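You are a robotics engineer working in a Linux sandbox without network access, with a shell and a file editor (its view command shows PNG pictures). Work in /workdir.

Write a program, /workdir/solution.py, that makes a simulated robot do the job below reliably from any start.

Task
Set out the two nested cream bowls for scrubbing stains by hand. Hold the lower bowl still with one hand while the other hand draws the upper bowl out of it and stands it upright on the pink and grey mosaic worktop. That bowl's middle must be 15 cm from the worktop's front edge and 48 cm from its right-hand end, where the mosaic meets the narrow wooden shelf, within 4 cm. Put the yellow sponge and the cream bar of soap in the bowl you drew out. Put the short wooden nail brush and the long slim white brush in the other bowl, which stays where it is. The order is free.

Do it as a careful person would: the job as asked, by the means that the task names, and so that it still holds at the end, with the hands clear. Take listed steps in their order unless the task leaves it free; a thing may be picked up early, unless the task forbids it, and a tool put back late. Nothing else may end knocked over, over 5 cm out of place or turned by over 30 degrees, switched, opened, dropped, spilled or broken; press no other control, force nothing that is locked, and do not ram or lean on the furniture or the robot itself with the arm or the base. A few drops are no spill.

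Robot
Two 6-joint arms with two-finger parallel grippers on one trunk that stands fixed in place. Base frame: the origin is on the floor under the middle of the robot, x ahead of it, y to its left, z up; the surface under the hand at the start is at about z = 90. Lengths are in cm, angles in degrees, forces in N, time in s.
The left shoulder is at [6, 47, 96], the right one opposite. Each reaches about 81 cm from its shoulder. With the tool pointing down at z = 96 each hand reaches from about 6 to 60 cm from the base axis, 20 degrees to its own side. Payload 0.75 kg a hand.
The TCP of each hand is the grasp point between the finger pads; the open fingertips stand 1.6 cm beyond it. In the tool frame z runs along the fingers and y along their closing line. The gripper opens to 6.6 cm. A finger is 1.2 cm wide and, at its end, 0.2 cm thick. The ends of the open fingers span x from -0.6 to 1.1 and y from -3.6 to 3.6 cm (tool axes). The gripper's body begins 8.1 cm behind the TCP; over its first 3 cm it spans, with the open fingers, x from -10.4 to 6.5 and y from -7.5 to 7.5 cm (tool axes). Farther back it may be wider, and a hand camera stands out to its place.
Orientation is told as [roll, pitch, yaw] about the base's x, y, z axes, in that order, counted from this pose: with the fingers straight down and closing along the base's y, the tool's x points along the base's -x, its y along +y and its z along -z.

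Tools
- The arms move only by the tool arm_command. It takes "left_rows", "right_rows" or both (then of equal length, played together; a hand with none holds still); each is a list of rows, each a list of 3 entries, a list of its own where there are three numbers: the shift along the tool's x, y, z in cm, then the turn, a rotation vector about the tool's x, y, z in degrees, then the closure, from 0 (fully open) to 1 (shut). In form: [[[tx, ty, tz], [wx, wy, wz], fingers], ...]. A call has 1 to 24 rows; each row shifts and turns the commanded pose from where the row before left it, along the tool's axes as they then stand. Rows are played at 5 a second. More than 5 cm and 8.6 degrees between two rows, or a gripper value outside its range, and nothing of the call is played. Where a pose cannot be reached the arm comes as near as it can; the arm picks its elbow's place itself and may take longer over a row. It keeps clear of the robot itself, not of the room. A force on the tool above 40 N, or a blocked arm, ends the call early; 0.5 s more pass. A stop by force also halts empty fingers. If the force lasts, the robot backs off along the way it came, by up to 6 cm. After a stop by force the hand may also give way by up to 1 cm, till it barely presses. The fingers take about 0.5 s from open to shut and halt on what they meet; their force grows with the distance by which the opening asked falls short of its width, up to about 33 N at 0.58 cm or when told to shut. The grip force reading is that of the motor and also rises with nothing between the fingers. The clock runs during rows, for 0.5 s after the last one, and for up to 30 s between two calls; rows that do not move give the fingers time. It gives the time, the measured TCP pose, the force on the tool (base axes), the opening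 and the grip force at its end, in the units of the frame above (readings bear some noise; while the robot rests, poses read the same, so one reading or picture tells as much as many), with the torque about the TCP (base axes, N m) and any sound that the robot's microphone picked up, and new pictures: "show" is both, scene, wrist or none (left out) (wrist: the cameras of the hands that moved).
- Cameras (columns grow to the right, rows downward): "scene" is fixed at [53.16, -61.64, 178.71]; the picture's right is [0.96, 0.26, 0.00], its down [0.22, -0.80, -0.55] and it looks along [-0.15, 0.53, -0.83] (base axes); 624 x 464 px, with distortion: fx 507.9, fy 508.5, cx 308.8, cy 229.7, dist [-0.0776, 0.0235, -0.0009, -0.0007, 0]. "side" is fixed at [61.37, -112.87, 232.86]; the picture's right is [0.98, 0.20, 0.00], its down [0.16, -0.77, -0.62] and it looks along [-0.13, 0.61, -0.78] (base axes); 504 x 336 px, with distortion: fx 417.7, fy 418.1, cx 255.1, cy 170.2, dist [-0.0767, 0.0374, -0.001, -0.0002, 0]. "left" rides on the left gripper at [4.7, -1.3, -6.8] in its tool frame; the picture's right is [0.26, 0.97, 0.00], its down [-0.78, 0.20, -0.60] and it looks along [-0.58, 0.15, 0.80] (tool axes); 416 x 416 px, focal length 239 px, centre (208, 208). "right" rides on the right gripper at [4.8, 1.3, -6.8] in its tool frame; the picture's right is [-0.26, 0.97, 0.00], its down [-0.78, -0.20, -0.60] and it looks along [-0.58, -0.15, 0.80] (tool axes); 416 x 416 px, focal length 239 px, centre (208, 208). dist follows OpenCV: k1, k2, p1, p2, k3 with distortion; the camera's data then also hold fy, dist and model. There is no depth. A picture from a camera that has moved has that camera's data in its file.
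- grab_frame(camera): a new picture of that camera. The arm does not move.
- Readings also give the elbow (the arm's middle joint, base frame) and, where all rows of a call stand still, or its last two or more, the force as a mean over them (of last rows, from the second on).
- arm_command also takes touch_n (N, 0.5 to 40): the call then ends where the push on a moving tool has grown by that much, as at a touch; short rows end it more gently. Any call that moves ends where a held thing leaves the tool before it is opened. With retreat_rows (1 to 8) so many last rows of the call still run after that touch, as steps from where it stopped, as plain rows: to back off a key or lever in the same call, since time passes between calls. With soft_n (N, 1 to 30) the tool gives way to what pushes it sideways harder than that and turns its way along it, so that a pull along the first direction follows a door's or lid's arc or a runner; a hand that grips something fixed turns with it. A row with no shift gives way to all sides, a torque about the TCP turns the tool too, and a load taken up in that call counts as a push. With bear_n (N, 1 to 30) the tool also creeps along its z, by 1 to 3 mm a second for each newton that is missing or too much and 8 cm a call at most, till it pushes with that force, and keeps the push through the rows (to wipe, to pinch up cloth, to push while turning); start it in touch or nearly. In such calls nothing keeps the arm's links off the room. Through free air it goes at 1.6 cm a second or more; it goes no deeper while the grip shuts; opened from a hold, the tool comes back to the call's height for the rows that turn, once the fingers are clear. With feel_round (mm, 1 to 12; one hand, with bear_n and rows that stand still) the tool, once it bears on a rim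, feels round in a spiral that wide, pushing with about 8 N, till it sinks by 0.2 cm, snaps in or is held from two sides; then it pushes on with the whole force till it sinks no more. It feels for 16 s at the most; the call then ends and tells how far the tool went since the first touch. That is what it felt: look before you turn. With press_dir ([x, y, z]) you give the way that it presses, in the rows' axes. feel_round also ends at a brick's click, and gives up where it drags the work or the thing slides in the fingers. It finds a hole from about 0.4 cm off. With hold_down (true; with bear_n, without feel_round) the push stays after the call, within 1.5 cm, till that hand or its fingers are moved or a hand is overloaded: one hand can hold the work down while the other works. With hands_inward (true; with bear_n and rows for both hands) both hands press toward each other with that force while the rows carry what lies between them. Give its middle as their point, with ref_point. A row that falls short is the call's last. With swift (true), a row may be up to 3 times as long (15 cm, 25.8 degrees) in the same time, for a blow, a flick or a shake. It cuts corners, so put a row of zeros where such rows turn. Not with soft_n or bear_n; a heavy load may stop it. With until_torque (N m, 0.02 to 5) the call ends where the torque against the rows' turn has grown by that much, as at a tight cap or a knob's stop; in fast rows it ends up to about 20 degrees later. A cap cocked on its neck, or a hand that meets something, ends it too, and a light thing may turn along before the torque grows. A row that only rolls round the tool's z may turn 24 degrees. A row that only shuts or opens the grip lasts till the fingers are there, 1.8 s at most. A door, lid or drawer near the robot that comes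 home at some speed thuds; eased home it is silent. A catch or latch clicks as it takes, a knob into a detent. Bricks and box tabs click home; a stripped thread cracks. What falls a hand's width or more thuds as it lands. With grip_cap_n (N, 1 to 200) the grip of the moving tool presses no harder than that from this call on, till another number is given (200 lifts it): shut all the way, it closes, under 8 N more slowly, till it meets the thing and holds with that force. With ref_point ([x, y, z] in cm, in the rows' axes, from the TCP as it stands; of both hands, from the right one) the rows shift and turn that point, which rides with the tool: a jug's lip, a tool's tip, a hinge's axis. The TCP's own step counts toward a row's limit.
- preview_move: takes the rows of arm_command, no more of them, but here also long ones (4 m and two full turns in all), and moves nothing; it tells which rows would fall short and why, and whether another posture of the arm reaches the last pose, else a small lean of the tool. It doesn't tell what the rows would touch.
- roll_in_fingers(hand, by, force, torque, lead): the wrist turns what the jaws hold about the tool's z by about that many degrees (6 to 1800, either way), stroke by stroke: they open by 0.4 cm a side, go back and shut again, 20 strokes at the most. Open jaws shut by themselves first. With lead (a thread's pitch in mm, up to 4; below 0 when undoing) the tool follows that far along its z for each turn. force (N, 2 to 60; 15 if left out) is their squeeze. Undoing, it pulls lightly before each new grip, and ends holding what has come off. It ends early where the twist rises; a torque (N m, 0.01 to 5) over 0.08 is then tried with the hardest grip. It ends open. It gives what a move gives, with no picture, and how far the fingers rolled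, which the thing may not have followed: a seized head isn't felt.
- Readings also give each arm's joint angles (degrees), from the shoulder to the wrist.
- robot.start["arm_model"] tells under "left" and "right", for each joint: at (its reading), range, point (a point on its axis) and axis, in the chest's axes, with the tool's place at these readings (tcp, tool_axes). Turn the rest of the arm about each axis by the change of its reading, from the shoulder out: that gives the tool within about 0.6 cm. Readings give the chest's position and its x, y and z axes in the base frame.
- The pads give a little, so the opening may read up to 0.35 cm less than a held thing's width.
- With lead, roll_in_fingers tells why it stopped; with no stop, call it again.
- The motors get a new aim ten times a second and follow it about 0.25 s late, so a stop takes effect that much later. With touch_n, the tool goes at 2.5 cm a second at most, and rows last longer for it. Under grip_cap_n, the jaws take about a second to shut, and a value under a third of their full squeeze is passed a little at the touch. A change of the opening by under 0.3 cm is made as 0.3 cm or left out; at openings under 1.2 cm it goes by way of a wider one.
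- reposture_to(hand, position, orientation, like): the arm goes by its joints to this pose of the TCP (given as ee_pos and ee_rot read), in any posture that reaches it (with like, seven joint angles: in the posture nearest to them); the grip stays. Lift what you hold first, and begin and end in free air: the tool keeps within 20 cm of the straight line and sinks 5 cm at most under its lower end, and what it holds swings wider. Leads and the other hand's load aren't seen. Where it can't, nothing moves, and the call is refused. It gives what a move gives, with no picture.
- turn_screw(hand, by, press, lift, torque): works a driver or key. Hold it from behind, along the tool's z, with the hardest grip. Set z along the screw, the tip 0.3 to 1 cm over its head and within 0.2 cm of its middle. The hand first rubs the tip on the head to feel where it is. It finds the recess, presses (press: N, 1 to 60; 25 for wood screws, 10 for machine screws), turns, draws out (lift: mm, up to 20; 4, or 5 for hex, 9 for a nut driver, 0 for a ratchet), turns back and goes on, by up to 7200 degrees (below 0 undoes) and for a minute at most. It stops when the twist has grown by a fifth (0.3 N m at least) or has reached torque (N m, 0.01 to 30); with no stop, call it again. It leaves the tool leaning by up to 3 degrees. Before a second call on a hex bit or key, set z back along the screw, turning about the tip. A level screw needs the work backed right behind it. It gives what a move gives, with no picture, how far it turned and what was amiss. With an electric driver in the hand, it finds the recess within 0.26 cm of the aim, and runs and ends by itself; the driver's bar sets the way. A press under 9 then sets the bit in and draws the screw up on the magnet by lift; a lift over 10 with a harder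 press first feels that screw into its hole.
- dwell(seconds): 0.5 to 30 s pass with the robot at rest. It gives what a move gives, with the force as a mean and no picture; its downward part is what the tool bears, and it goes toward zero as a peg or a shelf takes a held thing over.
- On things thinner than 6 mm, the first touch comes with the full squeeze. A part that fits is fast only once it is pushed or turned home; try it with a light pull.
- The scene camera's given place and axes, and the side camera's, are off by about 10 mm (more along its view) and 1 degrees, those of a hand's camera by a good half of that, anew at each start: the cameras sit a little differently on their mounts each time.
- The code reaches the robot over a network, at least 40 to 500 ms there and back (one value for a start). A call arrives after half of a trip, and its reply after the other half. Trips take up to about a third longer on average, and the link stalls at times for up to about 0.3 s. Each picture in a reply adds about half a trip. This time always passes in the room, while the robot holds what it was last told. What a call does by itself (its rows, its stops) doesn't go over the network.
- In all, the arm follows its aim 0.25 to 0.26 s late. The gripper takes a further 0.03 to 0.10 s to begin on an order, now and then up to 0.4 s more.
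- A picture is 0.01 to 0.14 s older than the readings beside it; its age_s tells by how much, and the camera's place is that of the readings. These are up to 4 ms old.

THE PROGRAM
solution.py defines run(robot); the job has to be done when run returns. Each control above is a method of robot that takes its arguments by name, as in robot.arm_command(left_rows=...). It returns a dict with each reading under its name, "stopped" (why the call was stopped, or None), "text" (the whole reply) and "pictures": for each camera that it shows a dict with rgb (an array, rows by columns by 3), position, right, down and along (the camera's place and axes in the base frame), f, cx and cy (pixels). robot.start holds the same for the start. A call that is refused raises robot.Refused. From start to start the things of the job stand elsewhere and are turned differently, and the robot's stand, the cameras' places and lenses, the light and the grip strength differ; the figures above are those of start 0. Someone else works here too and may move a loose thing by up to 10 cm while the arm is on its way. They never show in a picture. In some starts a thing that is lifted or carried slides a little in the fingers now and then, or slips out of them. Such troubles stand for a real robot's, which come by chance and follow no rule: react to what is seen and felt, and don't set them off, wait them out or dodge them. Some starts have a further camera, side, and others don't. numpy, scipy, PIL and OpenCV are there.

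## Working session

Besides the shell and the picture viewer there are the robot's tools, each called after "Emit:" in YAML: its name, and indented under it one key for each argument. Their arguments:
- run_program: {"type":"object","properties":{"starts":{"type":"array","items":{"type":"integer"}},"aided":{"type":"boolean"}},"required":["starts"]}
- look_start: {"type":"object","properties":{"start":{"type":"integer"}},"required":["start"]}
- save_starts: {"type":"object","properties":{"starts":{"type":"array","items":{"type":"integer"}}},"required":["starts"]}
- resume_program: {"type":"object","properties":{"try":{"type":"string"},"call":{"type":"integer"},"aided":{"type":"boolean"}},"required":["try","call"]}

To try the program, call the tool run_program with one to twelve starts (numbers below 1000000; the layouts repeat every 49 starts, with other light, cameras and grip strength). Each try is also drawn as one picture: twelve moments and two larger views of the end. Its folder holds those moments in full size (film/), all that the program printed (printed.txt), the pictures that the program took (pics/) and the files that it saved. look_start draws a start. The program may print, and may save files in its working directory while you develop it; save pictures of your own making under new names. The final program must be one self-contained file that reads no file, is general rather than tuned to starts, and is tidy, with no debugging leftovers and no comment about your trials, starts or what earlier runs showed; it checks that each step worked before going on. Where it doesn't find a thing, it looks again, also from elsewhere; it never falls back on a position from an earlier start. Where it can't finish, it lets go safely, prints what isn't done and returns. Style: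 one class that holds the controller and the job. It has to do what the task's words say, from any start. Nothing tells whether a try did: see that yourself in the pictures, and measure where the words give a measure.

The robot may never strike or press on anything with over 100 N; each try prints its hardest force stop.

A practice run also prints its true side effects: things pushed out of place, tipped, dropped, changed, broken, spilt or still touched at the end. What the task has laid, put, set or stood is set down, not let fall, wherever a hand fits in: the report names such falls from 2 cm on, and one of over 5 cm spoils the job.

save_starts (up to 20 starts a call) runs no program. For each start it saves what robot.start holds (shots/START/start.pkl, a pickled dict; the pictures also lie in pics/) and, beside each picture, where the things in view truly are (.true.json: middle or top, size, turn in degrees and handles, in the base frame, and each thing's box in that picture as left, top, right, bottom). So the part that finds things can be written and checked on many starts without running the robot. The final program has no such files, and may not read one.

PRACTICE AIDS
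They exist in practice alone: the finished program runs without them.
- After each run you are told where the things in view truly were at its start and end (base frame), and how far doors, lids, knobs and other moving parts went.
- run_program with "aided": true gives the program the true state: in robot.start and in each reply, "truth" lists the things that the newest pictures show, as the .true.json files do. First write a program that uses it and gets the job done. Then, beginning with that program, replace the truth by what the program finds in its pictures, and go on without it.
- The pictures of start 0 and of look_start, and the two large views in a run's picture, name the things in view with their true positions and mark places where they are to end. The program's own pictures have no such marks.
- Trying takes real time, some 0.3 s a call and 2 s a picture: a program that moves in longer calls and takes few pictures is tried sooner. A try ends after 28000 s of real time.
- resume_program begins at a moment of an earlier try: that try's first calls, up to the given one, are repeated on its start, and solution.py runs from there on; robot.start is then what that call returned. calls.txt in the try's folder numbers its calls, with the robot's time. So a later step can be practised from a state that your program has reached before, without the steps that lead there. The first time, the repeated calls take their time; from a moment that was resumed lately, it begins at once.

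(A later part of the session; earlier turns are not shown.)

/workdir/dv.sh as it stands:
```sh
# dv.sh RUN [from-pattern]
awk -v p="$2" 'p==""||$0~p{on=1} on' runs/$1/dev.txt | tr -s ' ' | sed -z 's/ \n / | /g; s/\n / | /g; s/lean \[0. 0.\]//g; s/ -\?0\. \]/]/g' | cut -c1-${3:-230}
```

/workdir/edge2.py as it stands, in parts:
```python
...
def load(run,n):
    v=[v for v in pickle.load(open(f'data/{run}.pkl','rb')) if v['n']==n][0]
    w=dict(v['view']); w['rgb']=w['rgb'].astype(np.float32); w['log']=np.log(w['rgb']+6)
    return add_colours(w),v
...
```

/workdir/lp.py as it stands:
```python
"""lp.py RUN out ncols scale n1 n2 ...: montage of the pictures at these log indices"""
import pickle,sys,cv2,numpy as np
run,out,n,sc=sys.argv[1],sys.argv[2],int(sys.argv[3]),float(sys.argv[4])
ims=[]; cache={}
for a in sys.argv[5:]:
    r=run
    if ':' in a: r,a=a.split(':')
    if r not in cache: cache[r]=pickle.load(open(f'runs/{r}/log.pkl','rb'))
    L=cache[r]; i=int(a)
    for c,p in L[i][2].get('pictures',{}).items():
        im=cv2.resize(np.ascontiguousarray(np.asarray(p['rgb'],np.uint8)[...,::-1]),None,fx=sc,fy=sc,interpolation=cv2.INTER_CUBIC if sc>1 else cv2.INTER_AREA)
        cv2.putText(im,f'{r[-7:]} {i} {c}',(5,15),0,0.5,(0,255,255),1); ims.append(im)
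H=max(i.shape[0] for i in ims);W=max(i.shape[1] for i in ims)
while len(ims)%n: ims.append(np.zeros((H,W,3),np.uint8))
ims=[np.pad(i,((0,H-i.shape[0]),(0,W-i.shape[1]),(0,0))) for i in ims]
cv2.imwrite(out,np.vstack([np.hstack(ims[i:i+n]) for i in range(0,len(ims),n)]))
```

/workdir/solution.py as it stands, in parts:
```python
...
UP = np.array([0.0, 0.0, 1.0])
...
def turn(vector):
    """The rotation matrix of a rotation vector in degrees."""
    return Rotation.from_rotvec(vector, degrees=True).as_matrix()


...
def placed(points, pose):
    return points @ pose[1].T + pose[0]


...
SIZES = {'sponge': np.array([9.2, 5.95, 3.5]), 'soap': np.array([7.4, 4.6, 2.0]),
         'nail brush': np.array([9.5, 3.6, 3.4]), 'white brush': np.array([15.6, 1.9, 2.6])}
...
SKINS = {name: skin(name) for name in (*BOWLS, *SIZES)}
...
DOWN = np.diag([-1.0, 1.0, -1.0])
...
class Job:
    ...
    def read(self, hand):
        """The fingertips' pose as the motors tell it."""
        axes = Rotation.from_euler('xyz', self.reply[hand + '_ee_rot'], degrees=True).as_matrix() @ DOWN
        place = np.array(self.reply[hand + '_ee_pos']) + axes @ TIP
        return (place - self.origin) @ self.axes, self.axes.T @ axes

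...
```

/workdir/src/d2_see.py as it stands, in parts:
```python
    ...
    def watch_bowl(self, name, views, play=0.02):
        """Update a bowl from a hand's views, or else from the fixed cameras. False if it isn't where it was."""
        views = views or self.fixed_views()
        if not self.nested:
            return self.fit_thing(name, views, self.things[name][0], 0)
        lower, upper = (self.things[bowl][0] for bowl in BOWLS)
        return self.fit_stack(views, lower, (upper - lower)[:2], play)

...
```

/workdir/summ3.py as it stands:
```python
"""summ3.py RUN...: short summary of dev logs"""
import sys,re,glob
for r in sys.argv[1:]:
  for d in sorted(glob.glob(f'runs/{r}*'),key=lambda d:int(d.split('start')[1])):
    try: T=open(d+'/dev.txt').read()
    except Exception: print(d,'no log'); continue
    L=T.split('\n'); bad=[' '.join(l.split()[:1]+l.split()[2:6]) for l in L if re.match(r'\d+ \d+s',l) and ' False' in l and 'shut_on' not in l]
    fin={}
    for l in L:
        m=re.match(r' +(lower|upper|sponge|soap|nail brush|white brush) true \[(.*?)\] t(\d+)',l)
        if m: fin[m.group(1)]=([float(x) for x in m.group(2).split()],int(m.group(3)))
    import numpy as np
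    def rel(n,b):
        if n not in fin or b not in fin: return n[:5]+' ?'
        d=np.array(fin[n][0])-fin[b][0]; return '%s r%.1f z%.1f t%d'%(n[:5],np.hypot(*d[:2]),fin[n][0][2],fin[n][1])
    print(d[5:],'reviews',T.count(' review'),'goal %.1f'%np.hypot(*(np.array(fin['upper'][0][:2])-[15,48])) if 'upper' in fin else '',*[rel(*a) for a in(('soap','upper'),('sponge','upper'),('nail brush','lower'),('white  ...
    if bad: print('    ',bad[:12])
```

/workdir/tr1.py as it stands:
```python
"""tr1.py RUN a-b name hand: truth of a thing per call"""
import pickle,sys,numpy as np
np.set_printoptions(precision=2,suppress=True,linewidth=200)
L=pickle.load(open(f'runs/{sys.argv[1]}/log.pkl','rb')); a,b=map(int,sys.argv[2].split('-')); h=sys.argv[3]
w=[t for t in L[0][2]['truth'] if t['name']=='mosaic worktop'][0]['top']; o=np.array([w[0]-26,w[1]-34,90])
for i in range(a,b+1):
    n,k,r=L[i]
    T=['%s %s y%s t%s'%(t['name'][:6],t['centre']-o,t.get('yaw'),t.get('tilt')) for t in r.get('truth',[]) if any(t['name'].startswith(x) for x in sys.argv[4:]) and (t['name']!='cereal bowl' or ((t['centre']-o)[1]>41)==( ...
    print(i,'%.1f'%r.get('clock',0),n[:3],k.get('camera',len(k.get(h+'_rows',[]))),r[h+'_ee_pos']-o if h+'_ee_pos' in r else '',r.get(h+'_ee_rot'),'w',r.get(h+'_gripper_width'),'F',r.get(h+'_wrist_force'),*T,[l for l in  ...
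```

```bash
cd /workdir && python summ3.py 032; grep -c recover_aim runs/032*/dev.txt | grep -v ":0"; grep -A2 -h " carry_bowl" runs/032*/dev.txt | tr -s ' ' | grep -o "carry_bowl l \[[^]]*\] lag \[[^]]*\]\|upper true \[[^]]*\] t[0-9]*" | paste - -
```

```text
032_start148 | reviews | 6 | goal 1.3 | soap r0.2 z2.8 t4 | spong r0.7 z5.2 t0 | nail  r0.5 z3.6 t9 | white r3.4 z6.1 t21 | 0 stops | 
     ['84 watch_bowl upper bowl False', '124 look left False', '126 look left False', '127 look left False', '129 look left False', '130 look left False', '132 look left False', '133 look left False', '135 look left False']
032_start149 | reviews | 6 | goal 1.9 | soap r0.2 z2.8 t1 | spong r0.8 z5.3 t0 | nail  r0.3 z3.5 t4 | white r4.4 z5.8 t33 | 0 stops | 
032_start150 | reviews | 12 | goal 2.6 | soap r0.6 z2.8 t13 | spong r0.7 z5.0 t0 | nail  r0.5 z3.5 t9 | white r10.7 z0.8 t90 | 0 stops | 
     ['75 watch soap False', '75 take left soap False', '210 watch_bowl lower bowl False']
032_start153 | reviews | 6 | goal 1.5 | soap r0.1 z2.8 t2 | spong r0.1 z5.2 t0 | nail  r0.3 z3.5 t6 | white r4.0 z6.0 t30 | 0 stops | 
032_start154 | reviews | 6 | goal 1.0 | soap r0.2 z2.8 t3 | spong r0.2 z5.2 t0 | nail  r0.5 z3.6 t10 | white r4.2 z5.7 t35 | 0 stops | 
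032_start155 | reviews | 7 | goal 1.7 | soap r0.1 z2.8 t2 | spong r0.8 z5.2 t0 | nail  r0.6 z3.6 t10 | white r4.3 z5.9 t45 | 0 stops | 
     ['182 watch white brush False', '182 take right white brush']
032_start156 | reviews | 6 | goal 1.7 | soap r0.2 z2.8 t2 | spong r1.3 z5.2 t0 | nail  r0.6 z3.6 t10 | white r3.0 z6.1 t21 | 0 stops | 
032_start157 | reviews | 6 | goal 1.6 | soap r0.2 z2.8 t2 | spong r0.6 z5.3 t0 | nail  r0.6 z3.6 t10 | white r3.4 z6.1 t31 | 0 stops | 
032_start159 | reviews | 9 | goal 1.3 | soap r0.0 z2.8 t1 | spong r0.5 z5.2 t0 | nail  r0.4 z3.5 t9 | white r3.5 z6.1 t28 | 0 stops | 
     ['123 look left False']
032_start162 | reviews | 6 | goal 1.3 | soap r0.0 z2.8 t0 | spong r0.0 z5.3 t0 | nail  r0.2 z3.5 t4 | white r3.9 z6.1 t22 | 0 stops | 
032_start163 | reviews | 6 | goal 0.8 | soap r0.1 z2.8 t2 | spong r0.5 z5.2 t0 | nail  r0.5 z3.6 t10 | white r3.8 z6.0 t40 | 0 stops | 
032_start165 | reviews | 7 | goal 1.6 | soap r0.1 z2.8 t1 | spong r0.1 z5.3 t0 | nail  r0.3 z3.4 t84 | white r3.9 z6.1 t22 | 1 stops | 
carry_bowl l [ 7.83 51.13 5.2 ] lag [-0.04 0.17 -0.17]	upper true [13.7 48. 3.4] t0
carry_bowl l [10.31 54.66 5.07] lag [-0.07 0.27 -0.13]	upper true [13.3 48.8 3.5] t2
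carry_bowl l [11. 54.11 5.26] lag [0.03 0.06 0.27]	upper true [13.9 47.9 3.4] t0
carry_bowl l [14.44 57.19 5. ] lag [0.34 0.34 0.25]	upper true [13.9 50.6 3.5] t2
carry_bowl l [11.67 56.08 5.47] lag [0.28 0.13 0.16]	upper true [15.8 50.6 3.4] t0
carry_bowl l [13.03 55.02 5.14] lag [ 0.09 0.34 -0.15]	upper true [13.5 48.3 3.4] t0
carry_bowl l [12.43 54.65 5.19] lag [0.09 0.16 0.38]	upper true [14. 48.1 3.4] t0
carry_bowl l [ 9.92 54.42 4.95] lag [ 0.08 0.29 -0.59]	upper true [13.4 48.8 3.4] t0
carry_bowl l [12.25 55.31 5.16] lag [ 0.06 0.33 -0.63]	upper true [13.5 48.8 3.5] t1
carry_bowl l [ 9.7 54.03 5.06] lag [-0.07 0.25 -0.08]	upper true [13.5 48.6 3.5] t1
carry_bowl l [ 9.94 54.26 4.98] lag [ 0.24 0.28 -0.1 ]	upper true [13.9 48.7 3.4] t0
carry_bowl l [11.61 54.77 5.05] lag [-0.08 0.31 -0.51]	upper true [13.7 48.2 3.7] t3
carry_bowl l [11.89 54.93 5.24] lag [ 0.13 -0.02 0.22]	upper true [14.1 48.2 3.7] t5
carry_bowl l [12.96 55.37 5.05] lag [-0.05 0.24 -0.04]	upper true [13.6 48.7 3.5] t1
```

```bash
cd /workdir && grep -n "^[0-9]" runs/032_start150/dev.txt | cut -d: -f2- | awk '$1>=150 && $1<=290' | tr -s ' ' | cut -c1-130; echo; sh dv.sh 032_start150 "^20[0-9] " 420 | head -14
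```

```text
151 211s review 
153 219s watch nail brush True 
156 222s watch nail brush True 
162 231s shut_on right nail brush True r [18.56 16. 1.28] lag [-0.06 0.24 0.67] w 3.60 
162 231s feels_right right nail brush True r [18.56 16. 1.28] lag [-0.06 0.24 0.67] w 3.60 
163 234s take right nail brush True r [18.4 15.89 10.66] lag [-0.16 -0.08 -0.27] w 3.60 
165 236s watch_bowl lower bowl True l [ 8.54 58.3 20.71] lag [ 0.23 -0.05 -0.07] w 6.55 r [14.06 26.97 11.61] lag [ 0.11 -0.27 0.6
177 248s let_go right r [16.38 29.55 2.52] lag [-0.03 0.29 1.07] w 5.05
179 255s shut_on right nail brush False r [14.15 27.14 11.59] lag [0.18 0.06 0.68] w 0.00 
180 256s let_go right r [14.13 27.13 11.62] lag [0.16 0.05 0.71] w 6.58
180 256s lay right nail brush lower bowl r [14.13 27.13 11.62] lag [0.16 0.05 0.71] w 6.58 
181 256s note_arrival nail brush lower bowl 
187 261s review 
195 270s inspect right white brush r [ 5.01 4.01 20.26] lag [ 0.18 -0.08 0.24] w 6.58 
197 278s watch white brush True 
200 281s watch white brush True 
207 291s shut_on right white brush True r [17.47 6.64 0.44] lag [-0.09 -0.02 0.15] w 1.19 
207 291s feels_right right white brush True r [17.47 6.64 0.44] lag [-0.09 -0.02 0.15] w 1.19 
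208 294s take right white brush True r [17.36 6.62 9.89] lag [-0.07 0.09 -0.14] w 1.19 
210 298s watch_bowl lower bowl False l [ 7.95 58.32 21.22] lag [-0.04 0.32 0.28] w 6.55 r [16.12 33.24 13.7 ] lag [ 0.31 -0.61 0.4
225 313s let_go right r [15.11 37.67 5.81] lag [-0.05 0.15 0.82] w 2.00
227 317s shut_on right white brush False r [12.77 36.83 14.49] lag [-0.03 -0.21 0.87] w 0.00 
228 319s let_go right r [12.73 36.89 14.6 ] lag [-0.07 -0.16 0.98] w 6.61
228 319s lay right white brush lower bowl r [12.73 36.89 14.6 ] lag [-0.07 -0.16 0.98] w 6.61 
241 329s review 
249 346s inspect right white brush r [ 5.01 4.57 19.92] lag [0.19 0.39 0.21] w 6.61 
253 352s watch_bowl upper bowl True l [13.27 57.81 8.2 ] lag [0.23 0.19 0.09] w 2.73 r [ 4.9 4.39 19.9 ] lag [0.07 0.21 0.19] w 6.
258 358s grip_upper_bowl True l [14.07 56.21 4.94] lag [ 0.13 0. -0.06] w 0.35 r [ 4.86 4.31 19.93] lag [0.03 0.13 0.22] w 6.61 
269 369s carry_bowl l [14.44 57.19 5. ] lag [0.34 0.34 0.25] w 0.32 r [ 4.78 4.24 20. ] lag [-0.05 0.06 0.29] w 6.61 
270 371s let_go left l [14.47 57.2 5. ] lag [0.37 0.35 0.25] w 2.61
277 376s review 
285 389s inspect right white brush r [ 5.04 4.49 19.95] lag [0.2 0.37 0.14] w 6.61 

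200 281s watch white brush True | white brush true [15.4 6.9 1.3] t0 err [-0.17 0.23] -2
207 291s shut_on right white brush True r [17.47 6.64 0.44] lag [-0.09 -0.02 0.15] w 1.19 | white brush true [15.5 6.9 1.3] t0 err [-0.08 0.26] -2
207 291s feels_right right white brush True r [17.47 6.64 0.44] lag [-0.09 -0.02 0.15] w 1.19 | white brush true [15.5 6.9 1.3] t0 err [-0.08 0.26] -2
208 294s take right white brush True r [17.36 6.62 9.89] lag [-0.07 0.09 -0.14] w 1.19 | white brush true [15.4 7. 10.8] t0 err [-0.11 0.27 -0.07] -3 | f lower n1 0.09
210 298s watch_bowl lower bowl False l [ 7.95 58.32 21.22] lag [-0.04 0.32 0.28] w 6.55 r [16.12 33.24 13.7 ] lag [ 0.31 -0.61 0.48] w 1.19 | lower true [11.6 35.2 3.4] t0 err [ 4. -5.64]  | s lower 0.30 | f lower n3 0.88
225 313s let_go right r [15.11 37.67 5.81] lag [-0.05 0.15 0.82] w 2.00
227 317s shut_on right white brush False r [12.77 36.83 14.49] lag [-0.03 -0.21 0.87] w 0.00 | white brush true [21. 41.3 3.9] t140 err [8.44 3.4 2.46] 8
228 319s let_go right r [12.73 36.89 14.6 ] lag [-0.07 -0.16 0.98] w 6.61
228 319s lay right white brush lower bowl r [12.73 36.89 14.6 ] lag [-0.07 -0.16 0.98] w 6.61 | white brush true [21. 41.3 3.9] t140 err [8.44 3.4 2.46] 8 | lower true [11.5 35. 3.4] t0 err [ 0.09 0.22]  | s lower 0.57 | f lower n4 0.93 | s upper 0.80 | f upper n4 0.67 | s spong 0.00 | s soap 0.00 | s nail 0.00 | s white 0.14 | s lower 0.42 | f lower n6 0.90 | s upper 0.85 | f upper n6 0.72 | s white 0.49 | f white n
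241 329s review | lower true [11.5 35. 3.4] t0 err [ 0.01 -0.09]  | sponge true [11.8 51. 5.2] t0 err [-1.08 0.27 0.31] -90 | soap true [12.6 49.9 2.8] t3 err [-0.25 -0.1 -0.09] 27 | nail brush true [12. 35. 3.5] t9 err [-0.66 -0.01 0.26] -51 | white brush true [21. 41.3 3.9] t140 err [-4.54 0.95 -2.6 ] 157 | upper true [12.5 50. 3.4] t0 err [-0.17 -0.08]  | s white 0.26
249 346s inspect right white brush r [ 5.01 4.57 19.92] lag [0.19 0.39 0.21] w 6.61 | white brush true [21. 41.3 3.9] t140 err [-4.54 0.95 -2.6 ] 157 | f upper n1 0.73
253 352s watch_bowl upper bowl True l [13.27 57.81 8.2 ] lag [0.23 0.19 0.09] w 2.73 r [ 4.9 4.39 19.9 ] lag [0.07 0.21 0.19] w 6.61 | upper true [12.5 50. 3.4] t0 err [ 0.68 -0.52] 
258 358s grip_upper_bowl True l [14.07 56.21 4.94] lag [ 0.13 0. -0.06] w 0.35 r [ 4.86 4.31 19.93] lag [0.03 0.13 0.22] w 6.61 | lower true [11.7 34.8 3.4] t0 err [-0.19 0.11]  | upper true [13.1 49.6 3.6] t3 err [ 0.08 -0.12 -0.2 ] 
269 369s carry_bowl l [14.44 57.19 5. ] lag [0.34 0.34 0.25] w 0.32 r [ 4.78 4.24 20. ] lag [-0.05 0.06 0.29] w 6.61 | lower true [11.7 34.7 3.4] t0 err [-0.19 0.21]  | upper true [13.9 50.6 3.5] t2 err [-0.36 -0.25 -0.32] lean [-0.8 -2.1]
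```

View /workdir/runs/032_start150/film.png

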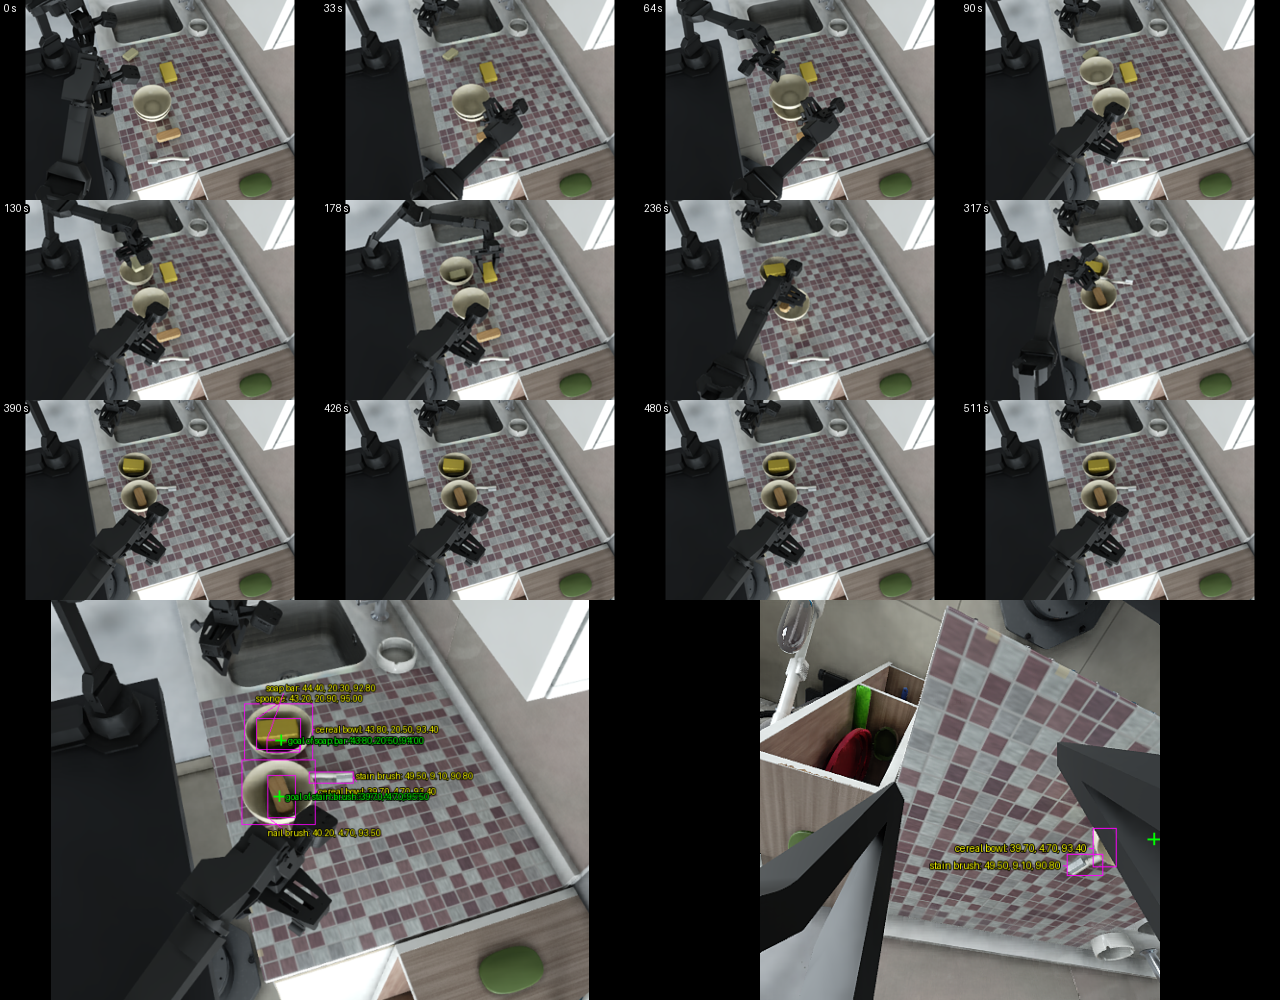

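```bash
cd /workdir && cat > carry.py <<'E'
"""carry.py RUN...: the least room between load and bowls along each carrying move, from the rows and the true poses"""
import pickle,sys,glob,re,numpy as np
from scipy.spatial.transform import Rotation as Ro
src=open('solution.py').read().split('\nimport pickle')[0]; exec(src)
np.set_printoptions(precision=1,suppress=True,linewidth=200)
TN={'sponge':('sponge',90),'soap':('soap bar',90),'nail brush':('nail brush',0),'white brush':('stain brush',90)}
verbose='-v' in sys.argv
for d in sorted(sum([glob.glob(f'runs/{r}*') for r in sys.argv[1:] if r!='-v'],[])):
    T=open(d+'/dev.txt').read(); L=pickle.load(open(d+'/log.pkl','rb'))
    w=[t for t in L[0][2]['truth'] if t['name']=='mosaic worktop'][0]['top']; o=np.array([w[0]-26,w[1]-34,90])
    out=[]
    for m in re.finditer(r'^(\d+) \d+s take (left|right) ([a-z ]+) True.*\n.*true \[(.*?)\] t(\d+)',T,re.M):
        i,h,n=int(m.group(1)),m.group(2),m.group(3); c=np.array(m.group(4).split(),float)
        tr=[t for t in L[i][2]['truth'] if t['name']==TN[n][0]]
        if not tr: continue
        A0=turn(UP*(tr[0].get('yaw',0)+TN[n][1])); p0=tr[0]['centre']-o-UP*SIZES[n][2]/2
        r=L[i][2]; p=np.array(r[h+'_ee_pos'])-o; A=Ro.from_euler('xyz',r[h+'_ee_rot'],degrees=True).as_matrix()@DOWN
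        local=(placed(SKINS[n],(p0,A0))-p)@A; lows=[]; k=i+1; P=[]
        while L[k][0]=='arm_command' and h+'_rows' in L[k][1]:
            for s,wv,_ in L[k][1][h+'_rows']:
                p=p+A@s; A=A@turn(np.array(wv)); pts=local@A.T+p; lows.append(pts[:,2].min()); P.append(pts[pts[:,2].argmin()])
            k+=1
        if lows: out.append('%s %.1f/%.1f/%.1f'%(n[:5],lows[0],min(lows),lows[-1]))
        if verbose: print(n,np.array(P).T)
    print(d[5:],*out,sep=' | ')
E
python carry.py -v 032_start150 | tail -5; python carry.py 028 029 030 031 032
```

```text
 [ 7.5  7.4  7.4  7.4  7.4  7.4  7.4  7.4]]
white brush [[23.1 23.  22.8 22.7  7.3  7.4  7.5  7.8  8.   8.3  8.7  9.1  9.6  9.1]
 [ 8.  10.4 12.8 15.2 13.9 15.1 16.4 17.6 19.  20.3 21.7 23.2 24.7 27.1]
 [ 8.   8.2  8.5  8.7  8.9  8.9  8.9  8.9  8.8  8.7  8.6  8.6  8.5  8.4]]
032_start150 | soap 7.8/7.7/7.7 | spong 10.4/8.6/9.2 | nail  7.5/7.4/7.4 | white 8.0/8.0/8.4
028_start102 | soap 6.8/6.7/6.8 | spong 7.5/4.5/6.1 | nail  10.4/10.1/10.1 | white 9.2/9.2/9.9
028_start109 | soap 7.8/7.1/7.2 | spong 7.7/6.8/7.1 | nail  9.3/7.9/7.9 | white 8.4/8.4/9.1
028_start111 | soap 7.3/7.1/7.1 | spong 7.9/7.6/7.7 | nail  9.0/7.5/7.5 | white 9.5/8.5/9.5
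028_start120 | soap 8.3/6.7/6.7 | spong 7.4/3.8/6.8 | nail  11.4/9.9/10.0 | white 10.6/9.4/9.8
028_start133 | soap 7.5/7.5/7.6 | spong 7.9/7.0/7.3 | nail  8.8/7.1/7.1 | white 7.9/7.9/8.0
028_start54 | soap 7.7/7.0/7.2 | spong 7.8/4.4/6.3 | nail  10.2/8.2/8.3 | white 9.1/9.1/9.4
028_start63 | soap 7.1/7.1/7.3 | spong 9.7/9.4/9.4 | nail  9.7/7.8/7.8 | white 8.9/8.8/8.8
028_start68 | soap 7.3/7.3/7.4 | spong 8.1/7.6/7.6 | nail  8.3/8.3/8.4 | white 8.8/8.8/8.8
028_start74 | soap 7.2/7.0/7.1 | spong 8.3/5.2/6.6 | nail  10.1/8.6/9.0 | white 10.6/9.0/9.0
028_start81 | soap 7.1/7.1/7.2 | spong 10.2/9.2/9.2 | nail  9.8/7.9/8.0 | white 8.8/8.8/8.9
029_start102 | soap 7.0/7.0/7.0 | spong 7.2/4.0/5.6 | nail  10.2/10.0/10.0 | white 8.9/8.9/9.5
029_start120 | soap 8.4/6.8/6.9 | spong 7.6/4.1/7.0 | nail  10.7/9.4/9.5 | white 9.3/8.2/8.7
029_start133 | soap 8.4/7.8/7.9 | spong 8.3/7.8/7.8 | nail  9.1/7.5/7.5 | white 7.0/5.2/5.6
029_start53 | soap 6.7/6.7/6.8 | spong 7.5/4.2/5.4 | nail  9.8/9.7/9.7 | white 8.3/7.9/8.8
029_start71 | soap 8.2/6.5/6.5 | spong 7.9/3.8/7.4 | nail  11.2/9.8/9.8 | white 10.2/9.1/9.4
029_start84 | soap 7.7/7.7/8.0 | spong 8.4/8.1/8.3 | nail  9.3/7.8/7.9 | white 8.0/8.0/8.5
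030_start112 | soap 6.8/6.8/7.1 | spong 9.7/7.9/9.1 | nail  9.8/7.8/7.8 | white 8.7/8.7/9.0
030_start125 | soap 7.2/7.1/7.1 | spong 8.1/8.0/8.5 | nail  9.5/9.5/9.9 | white 11.7/10.6/10.6
030_start133 | soap 7.5/7.5/7.7 | spong 7.8/7.3/7.3 | nail  9.0/7.4/7.5 | white 7.7/7.7/7.8
030_start63 | nail  6.7/6.3/6.3 | white 7.1/7.0/7.0
030_start66 | soap 7.3/7.3/7.4 | spong 8.2/5.5/6.4 | nail  9.1/7.7/7.9 | white 9.1/8.3/8.4
030_start76 | soap 7.5/7.5/7.7 | spong 7.5/3.9/5.2 | nail  9.0/7.1/7.3 | white 6.7/6.6/7.7
031_start63 | soap 7.4/7.3/7.4 | spong 8.6/8.5/8.5 | nail  9.3/9.1/9.1 | white 9.7/9.7/10.2
031_start68 | soap 8.6/7.7/7.7 | spong 9.0/8.3/8.3 | nail  6.0/6.0/6.1 | white 8.6/8.6/8.7
032_start148 | soap 6.7/6.6/6.6 | spong 7.3/5.9/6.0 | nail  8.0/8.0/8.2 | white 9.4/8.6/8.6
032_start149 | soap 8.3/8.2/8.2 | spong 9.4/5.9/7.3 | nail  7.3/7.2/7.3 | white 8.2/7.9/7.9
032_start150 | soap 7.8/7.7/7.7 | spong 10.4/8.6/9.2 | nail  7.5/7.4/7.4 | white 8.0/8.0/8.4
032_start153 | soap 9.0/7.3/7.3 | spong 7.4/4.6/6.0 | nail  10.2/8.8/9.0 | white 9.6/9.3/9.3
032_start154 | soap 7.7/7.7/7.9 | spong 7.9/5.3/7.0 | nail  9.0/9.0/9.3 | white 9.6/9.2/9.3
032_start155 | soap 7.1/7.0/7.0 | spong 7.7/7.4/7.4 | nail  8.1/7.5/7.7 | white 9.0/8.3/8.7
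032_start156 | soap 7.3/7.0/7.0 | spong 7.6/5.1/5.1 | nail  9.1/7.7/7.8 | white 8.4/8.0/8.4
032_start157 | soap 7.7/7.3/7.6 | spong 8.1/5.4/6.5 | nail  8.9/8.1/8.5 | white 8.3/8.1/8.5
032_start159 | soap 8.3/6.9/6.9 | spong 7.7/6.3/6.8 | nail  8.4/8.2/8.2 | white 8.1/7.9/9.3
032_start162 | soap 8.5/7.0/7.1 | spong 7.2/6.9/6.9 | nail  10.0/8.4/8.5 | white 9.4/9.4/10.2
032_start163 | soap 8.3/6.7/6.7 | spong 7.8/7.5/7.6 | nail  8.7/8.6/8.7 | white 8.2/7.6/7.6
032_start165 | soap 8.4/7.2/7.3 | spong 9.8/8.8/8.8 | nail  1.5/1.3/2.9 | nail  9.4/7.3/7.3 | white 9.3/8.3/8.3
```

```bash
cd /workdir && python tr1.py 032_start150 205-228 right stain cereal | cut -c1-230; python - <<'E'
import pickle
L=pickle.load(open('/workdir/runs/032_start150/log.pkl','rb'))
print([i for i in range(205,232) if L[i][2].get('pictures')])
print(L[209][2]['text'])
E
```

```text
205 287.3 arm 2 [17.54  6.41  2.01] [-3.7, -20.4, -10.6] w 4.18 F [-8.3, -6.2, 0.5] cereal [15.6 29.6  3.4] y-91.0 t0 stain  [15.4  6.9  1.3] y78.0 t0 []
206 288.3 arm 2 [17.65  6.55  2.15] [-3.5, -20.5, -10.3] w 4.18 F [-5.9, -3.3, -7.5] cereal [15.6 29.6  3.4] y-91.0 t0 stain  [15.4  6.9  1.3] y78.0 t0 []
207 291.3 arm 6 [17.73  6.59  2.25] [-3.4, -20.6, -10.3] w 1.19 F [-0.5, -0.3, 0.5] cereal [15.6 29.6  3.4] y-91.0 t0 stain  [15.5  6.9  1.3] y78.0 t0 []
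208 293.7 arm 9 [17.62  6.57 11.7 ] [-3.2, -20.4, -10.4] w 1.19 F [-0.5, 0.1, -10.3] cereal [15.6 29.6  3.4] y-91.0 t0 stain  [15.4  7.  10.8] y79.0 t0 []
209 297.6 arm 14 [16.05 32.76 14.98] [-4.4, -35.8, 48.8] w 1.19 F [-14.4, -22.3, -7.0] cereal [11.6 35.2  3.4] y-38.0 t0 stain  [18.1 34.5 10.9] y138.0 t119 []
210 0.0 gra right  None w None F None cereal [11.6 35.2  3.4] y-38.0 t0 stain  [18.  34.6 11. ] y138.0 t119 []
211 298.8 arm 0 [15.99 32.92 15.05] [-4.3, -35.9, 48.8] w 1.19 F [-15.1, -21.2, -6.6] cereal [11.6 35.2  3.4] y-38.0 t0 stain  [18.  34.7 11. ] y138.0 t119 []
212 0.0 gra left  None w None F None cereal [11.6 35.2  3.4] y-38.0 t0 stain  [18.  34.7 11. ] y138.0 t119 []
213 0.0 gra scene  None w None F None cereal [11.6 35.2  3.4] y-38.0 t0 stain  [18.  34.7 11. ] y138.0 t119 []
214 0.0 gra side  None w None F None cereal [11.6 35.2  3.4] y-38.0 t0 stain  [18.  34.7 11. ] y138.0 t119 []
215 302.6 arm 7 [12.59 36.74 15.65] [-4.7, -43.8, 19.5] w 1.19 F [-11.9, -31.3, -10.6] cereal [11.6 35.2  3.4] y-38.0 t0 stain  [15.7 37.5 11.6] y107.0 t128 []
216 304.0 arm 4 [13.38 37.51 12.45] [-4.8, -44.1, 19.4] w 1.19 F [-0.7, 2.7, 6.4] cereal [11.6 34.9  3.4] y-34.0 t0 stain  [17.1 38.4  8.9] y104.0 t140 []
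217 305.4 arm 4 [13.64 37.47 10.36] [-5.1, -43.4, 19.6] w 1.19 F [-4.2, -8.4, 2.3] cereal [11.6 34.9  3.4] y-34.0 t0 stain  [17.9 38.6  7.9] y105.0 t157 []
218 306.2 arm 1 [13.98 37.49  9.81] [-5.2, -43.4, 19.7] w 1.19 F [1.0, 6.6, 8.5] cereal [11.6 34.9  3.4] y-34.0 t0 stain  [18.5 38.7  7.8] y104.0 t162 []
219 307.0 arm 1 [14.12 37.55  9.38] [-5.1, -43.3, 19.6] w 1.19 F [2.1, 6.8, 8.5] cereal [11.6 34.9  3.4] y-34.0 t0 stain  [18.7 38.7  7.8] y104.0 t167 []
220 307.8 arm 1 [14.19 37.5   8.94] [-5.3, -43.2, 19.8] w 1.19 F [1.1, 8.2, 8.3] cereal [11.6 34.9  3.4] y-34.0 t0 stain  [18.8 38.7  7.8] y103.0 t171 []
221 308.6 arm 1 [14.31 37.49  8.64] [-5.2, -43.2, 19.8] w 1.19 F [-1.6, 0.8, 6.1] cereal [11.6 34.9  3.4] y-34.0 t0 stain  [19.  38.7  7.9] y102.0 t172 []
222 309.4 arm 1 [14.39 37.53  8.4 ] [-5.0, -43.3, 19.7] w 1.19 F [0.7, 6.2, 8.8] cereal [11.6 34.9  3.4] y-35.0 t1 stain  [19.  38.7  8. ] y102.0 t171 []
223 310.2 arm 1 [14.46 37.58  8.  ] [-5.0, -43.3, 19.6] w 1.19 F [1.2, 6.3, 8.4] cereal [11.7 35.   3.5] y-35.0 t2 stain  [19.1 38.8  8. ] y101.0 t167 []
224 311.0 arm 1 [14.55 37.54  7.51] [-5.0, -43.2, 19.7] w 1.19 F [1.3, 6.7, 8.4] cereal [11.7 35.   3.6] y-35.0 t3 stain  [19.1 38.7  8.1] y100.0 t160 []
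225 312.6 arm 4 [14.74 37.44  7.  ] [-5.6, -43.0, 19.9] w 2.0 F [-5.1, -9.1, 1.5] cereal [11.5 35.   3.4] y-35.0 t0 stain  [21.  41.3  3.9] y97.0 t140 []
226 314.8 arm 8 [12.48 36.72 15.22] [-5.1, -43.8, 19.1] w 2.0 F [7.6, 18.3, 1.4] cereal [11.5 35.   3.4] y-35.0 t0 stain  [21.  41.3  3.9] y97.0 t140 []
227 317.2 arm 6 [12.38 36.59 15.67] [-4.9, -43.8, 19.1] w 0.0 F [-1.6, -6.8, -9.4] cereal [11.5 35.   3.4] y-35.0 t0 stain  [21.  41.3  3.9] y97.0 t140 []
228 319.0 arm 4 [12.34 36.64 15.78] [-4.7, -43.9, 19.1] w 6.61 F [11.8, 26.6, 5.9] cereal [11.5 35.   3.4] y-35.0 t0 stain  [21.  41.3  3.9] y97.0 t140 []
[210, 212, 213, 214, 229, 231]
clock: 297.6
left_ee_pos: [36.38, 28.4, 112.84]
left_ee_rot: [-0.8, 0.9, -32.8]
left_wrist_force: [1.5, -1.1, -0.6]
left_torque: [0.06, 0.01, 0.01]
left_gripper_width: 6.55
left_grasp_force: 0.1
left_joint angles: [31.0, 1.5, 0.0, 75.0, 0.8, 104.4, -1.7]
left_elbow: [11.8, 43.5, 125.8]
right_ee_pos: [44.05, 2.76, 104.98]
right_ee_rot: [-4.4, -35.8, 48.8]
right_wrist_force: [-14.4, -22.3, -7.0]
right_torque: [-0.39, 0.2, -0.07]
right_gripper_width: 1.19
right_grasp_force: 15.5
right_joint angles: [55.2, 33.1, 0.0, 50.7, -9.3, 61.4, 9.7]
right_elbow: [18.18, -29.51, 117.9]
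right joints allow a turn about the tool's z of: [160.0, -180.0]
chest position: [0.02, -0.02, 95.99]
chest axes: [[1.0, 0.0, 0.0], [0.0, 1.0, 0.0], [0.0, 0.0, 1.0]]
```

```bash
cd /workdir && cat > inhand.py <<'E'
"""inhand.py RUN...: how each held thing's middle moves in the tool frame, from the grip to the end of the carrying move"""
import pickle,sys,glob,re,numpy as np
from scipy.spatial.transform import Rotation as Ro
np.set_printoptions(precision=1,suppress=True,linewidth=200)
D=np.diag([-1.,1,-1]); TN={'sponge':'sponge','soap':'soap bar','nail brush':'nail brush','white brush':'stain brush'}
res={n:[] for n in TN}
for d in sorted(sum([glob.glob(f'runs/{r}*') for r in sys.argv[1:]],[])):
    T=open(d+'/dev.txt').read(); L=pickle.load(open(d+'/log.pkl','rb'))
    for m in re.finditer(r'^(\d+) \d+s feels_right (left|right) ([a-z ]+) True',T,re.M):
        i,h,n=int(m.group(1)),m.group(2),m.group(3); S=[]
        for k in range(i,i+5):
            nm,kw,r=L[k]
            if nm!='arm_command' or h+'_rows' not in kw: continue
            t=[t for t in r.get('truth',[]) if t['name']==TN[n]]
            if not t or r[h+'_gripper_width']<.3: break
            A=Ro.from_euler('xyz',r[h+'_ee_rot'],degrees=True).as_matrix()@D
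            S.append(((np.array(t[0]['centre'])-r[h+'_ee_pos'])@A,t[0].get('tilt',0)))
            if len(S)==3: break
        if len(S)==3: res[n].append((np.linalg.norm(S[2][0]-S[0][0]),d[5:],i,[s[0] for s in S],[s[1] for s in S]))
for n,v in res.items():
    v.sort(key=lambda x:-x[0]); print(n,len(v),np.percentile([x[0] for x in v],[50,80,90]))
    for x in v[:6]: print('   %.1f'%x[0],*x[1:3],*x[3],x[4])
E
python inhand.py 022 023 024 025 026 028 029 030 031 032; python - <<'E'
import pickle
L=pickle.load(open('/workdir/runs/032_start150/log.pkl','rb'))
print([t for t in L[209][2]['truth'] if t['name']=='stain brush'])
E
```

```text
sponge 35 [0.8 1.6 2.3]
   3.2 029_start71 139 [-2.4  1.4  1.5] [-2.4  1.1  1.6] [ 0.2 -0.   2.8] [0, 0, 0]
   3.1 028_start120 152 [-1.1  0.8  1.1] [-1.   0.5  1.2] [ 1.6 -0.4  2.1] [0, 0, 0]
   2.9 029_start120 118 [-1.1  0.8  1. ] [-1.1  0.5  1.1] [ 1.4 -0.4  2. ] [0, 0, 0]
   2.4 032_start148 121 [ 1.1 -0.2  2.7] [ 1.  -0.   2.8] [ 0.2 -1.6  1. ] [0, 0, 0]
   2.0 030_start76 145 [ 1.1 -0.1  2.4] [1.3 0.  2.5] [ 1.4 -0.8  0.6] [0, 0, 0]
   1.9 032_start159 120 [0.3 0.  1.6] [0.2 0.  1.6] [ 0.4 -1.6  0.5] [0, 0, 0]
soap 35 [0.4 0.7 0.8]
   1.2 029_start71 96 [ 0.3 -0.9  0.7] [ 0.4 -1.   0.7] [ 1.6 -0.9  0.7] [0, 1, 1]
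   0.9 032_start148 81 [ 0.3 -0.5  1.5] [ 0.2 -0.5  1.5] [-0.4  0.1  1.9] [0, 1, 8]
   0.8 031_start68 90 [0.5 0.1 1.2] [ 0.6 -0.   1.3] [0.7 0.1 2. ] [0, 4, 1]
   0.8 028_start68 78 [0.4 0.  1. ] [ 0.5 -0.   1. ] [ 0.4 -0.2  1.7] [0, 1, 1]
   0.8 029_start120 83 [ 0.4 -0.8  0.5] [ 0.5 -1.   0.4] [-0.2 -1.3  0.4] [0, 1, 1]
   0.8 030_start125 77 [ 0.1 -0.1  1.3] [ 0.  -0.1  1.2] [ 0.6 -0.7  1.4] [0, 1, 1]
nail brush 40 [0.4 0.9 2.5]
   9.7 028_start68 180 [-0.8 -0.1  1. ] [ 2.9 -2.2  9.8] [ 2.8 -2.2  9.8] [77, 90, 90]
   9.5 031_start63 153 [0.8 0.3 0.8] [ 2.  -0.3 10.2] [ 2.2 -0.3 10.2] [0, 0, 0]
   9.0 028_start68 148 [ 0.4 -0.   0.6] [0.3 3.2 9. ] [0.3 3.3 9. ] [0, 77, 77]
   5.0 028_start81 155 [1.  0.1 1.4] [1.4 0.2 6.4] [1.3 0.1 6.4] [0, 0, 0]
   2.3 031_start68 156 [-0.6 -0.2  0.8] [-0.1 -0.1  3.1] [ 0.  -0.1  3. ] [0, 0, 0]
   1.3 032_start165 165 [-0.6  0.2  1.4] [-0.7  0.2  1.4] [-0.6  1.5  1.4] [88, 87, 94]
white brush 36 [0.6 1.  1.3]
   5.3 032_start150 207 [ 2.4 -0.1  0.1] [2.4 0.  0.1] [ 0.2 -0.   4.9] [0, 0, 119]
   1.7 032_start165 208 [ 2.4  0.7 -0.1] [ 2.3  0.7 -0.1] [1.5 2.1 0.1] [2, 2, 16]
   1.6 029_start120 199 [-2.5  0.4  1.6] [-2.   0.2  2.6] [-1.9  0.1  3.1] [1, 15, 39]
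   1.5 032_start163 195 [-2.1  0.1 -0.5] [-2.4  0.1  1. ] [-2.6  0.3  0.8] [0, 20, 36]
   1.2 028_start111 202 [-1.9  0.3  1. ] [-2.2  0.6  1. ] [-1.1  1.2  1.3] [2, 4, 20]
   1.1 028_start54 185 [ 2.6 -0.4  0.2] [ 2.7 -0.4  0.2] [ 3.6 -0.6 -0.1] [1, 1, 17]
[{'name': 'stain brush', 'centre': [46.1, 4.5, 100.9], 'size': [1.9, 15.6, 2.6], 'yaw': 138.0, 'tilt': 119, 'foot_top_z': [93.4, 108.4]}]
```

```bash
cd /workdir && python lp.py 032_start150 v/a.png 3 0.9 200 210 213
```

```text
(no output)
```

View /workdir/v/a.png

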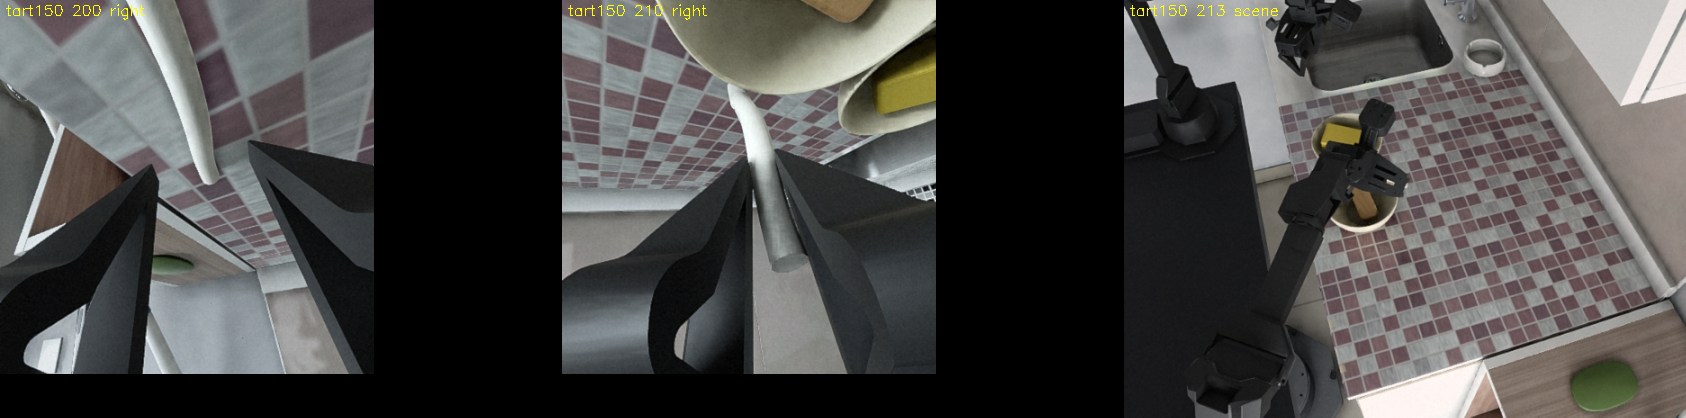

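```bash
cd /workdir && sed -n '/lay right white brush/,$p' runs/032_start159/dev.txt | grep -v "sponge true\|soap true\|upper true\|lower true\|nail brush true" | tr -s ' ' | cut -c1-120 | tr '\n' '|' | cut -c1-1500; echo; echo; sed -n '/^8[0-4] /,/^14[0-9] /p' runs/032_start148/dev.txt | grep "^[0-9]\|f upper n1\|upper true" | tr -s ' ' | cut -c1-150 | head -40; python - <<'E'
import glob,re,numpy as np
v=[]
for d in sorted(glob.glob('runs/02[2-689]_*')+glob.glob('runs/03*')):
    T=open(d+'/dev.txt').read()
    for m in re.finditer(r'take (?:left|right) ([a-z ]+) True(?:.*\n){1,12}?\d+ \d+s watch_bowl.*\n +(?:upper|lower) true \[.*?\] t\d+ err \[(.*?)\]',T):
        v.append((np.hypot(*np.array(m.group(2).split(),float)[:2]),m.group(1),d[5:]))
print(len(v),sorted(v)[-6:])
E
```

```text
219 325s lay right white brush lower bowl r [12.94 32.51 13.5 ] lag [-0.21 0.02 0.49] w 6.59 | white brush true [13.9 32.7 6.1] t28 err [-0.15 -0.16 -0.09] -12 |220 325s note_arrival white brush lower bowl | white brush true [13.9 32.7 6.1] t28 err [0.08 0.25 0.32] -12 | s lower 1.00| f lower n4 0.48| s upper 0.83| f upper n4 0.73| s spong 0.00| s soap 0.99| f soap n4 0.15| s nail 0.02| s white 0.50| f white n4 0.43|226 331s review | white brush true [13.9 32.7 6.1] t28 err [-4.5 34.72 -4.8 ] 31 | s white 0.47| f white n5 0.40|235 348s inspect right white brush r [ 4.85 4.83 19.62] lag [ 0.33 0.49 -0.57] w 6.59 | white brush true [13.9 32.7 6.1] t28 err [-4.5 34.72 -4.8 ] 31| s lower 0.98| f lower n4 0.47| s upper 0.82| f upper n4 0.77| s spong 0.00| s soap 0.79| f soap n4 0.12| s nail 0.01| s white 0.52| f white n4 0.46|243 359s review | white brush true [13.9 32.7 6.1] t28 err [-4.68 34. -4.8 ] -154 | s white 0.43| f white n5 0.46|252 376s inspect right white brush r [ 4.79 4.83 19.43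] lag [ 0.31 0.5 -0.8 ] w 6.59 | white brush true [13.9 32.7 6.1] t28 err [ 0.59 36.54 -4.8 ] -155| s lower 0.97| f lower n4 0.48| s upper 0.81| f upper n4 0.80| s spong 0.00| s soap 0.76| f soap n4 0.00| s nail 0.05| s white 0.52| f white n4 0.47|260 386s review | white brush true [13.9 32.7 6.1] t28 err [-4.72 33.8 -4.8 ] -155 | s white 0.41| f white n5 0.42|269 403s inspect right white brush r [ 4.83 4.88 19.51] lag [ 0.4 0.59 -0.62] w 6.59 | white brush true [13.9 32.7 6.1] t28 err [ 0.51 3


81 116s shut_on left soap True l [19.95 61.93 0.66] lag [ 0.05 0.17 -0.18] w 4.74 
81 116s feels_right left soap True l [19.95 61.93 0.66] lag [ 0.05 0.17 -0.18] w 4.74 
82 118s take left soap True l [19.72 62.11 9.03] lag [-0.26 0.17 -0.52] w 4.74 
 f upper n1 0.08
84 122s watch_bowl upper bowl False l [13.8 47.84 8.77] lag [ 0.07 0.35 -0.46] w 4.74 r [ 5.17 4.18 19.05] lag [ 0.38 -0.04 -0.65] w 6.59 
 upper true [13.7 48.1 3.4] t0 err [-0.08 -0.23 -0. ] lean [0. 0.]
101 137s let_go left l [13.99 48.02 2.02] lag [0.2 0.02 0.38] w 5.41
103 144s shut_on left soap False l [14.05 48.38 9.27] lag [ 0.23 0.13 -0.28] w 0.00 
104 146s let_go left l [14.04 48.36 9.32] lag [ 0.22 0.1 -0.23] w 6.59
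104 146s lay left soap upper bowl l [14.04 48.36 9.32] lag [ 0.22 0.1 -0.23] w 6.59 
 upper true [13.7 48.1 3.4] t0 err [ 0.1 0.21 -0. ] lean [0. 0.]
105 146s note_arrival soap upper bowl 
 upper true [13.7 48.1 3.4] t0 err [ 0.1 0.21 -0. ] lean [0. 0.]
111 150s review 
 upper true [13.7 48.1 3.4] t0 err [-0.07 -0.15 -0. ] lean [0. 0.]
113 157s watch sponge True 
116 160s watch sponge True 
121 169s shut_on left sponge True l [27.95 46.02 1.17] lag [0.2 0.3 0.05] w 4.61 
121 169s feels_right left sponge True l [27.95 46.02 1.17] lag [0.2 0.3 0.05] w 4.61 
122 172s take left sponge True l [29.4 53.24 9.38] lag [ 0.06 -0.3 -0.63] w 4.61 
124 176s look left False
126 178s look left False
127 178s look left False
129 181s look left False
130 181s look left False
132 184s look left False
133 184s look left False
135 186s look left False
137 186s watch_bowl upper bowl True l [13.49 48.33 9.33] lag [ 0.03 0.17 -0.27] w 4.61 r [ 5.24 3.9 19.7 ] lag [ 0.26 -0.1 -0.31] w 6.59 
 upper true [13.7 48.1 3.4] t0 err [ 0.09 0.11 -0. ] lean [0. 0.]
148 196s let_go left l [13.69 48.56 4.49] lag [-0.04 0.27 -0.24] w 6.59
340 [(np.float64(0.37483329627982626), 'sponge', '032_start163'), (np.float64(0.4052159917870962), 'sponge', '024_start1'), (np.float64(0.4382921400162225), 'soap', '029_start53'), (np.float64(0.4464302857109943), 'nail brush', '024_start19'), (np.float64(0.6198386886924694), 'nail brush', '028_start81'), (np.float64(6.9144486403472545), 'white brush', '032_start150')]
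```

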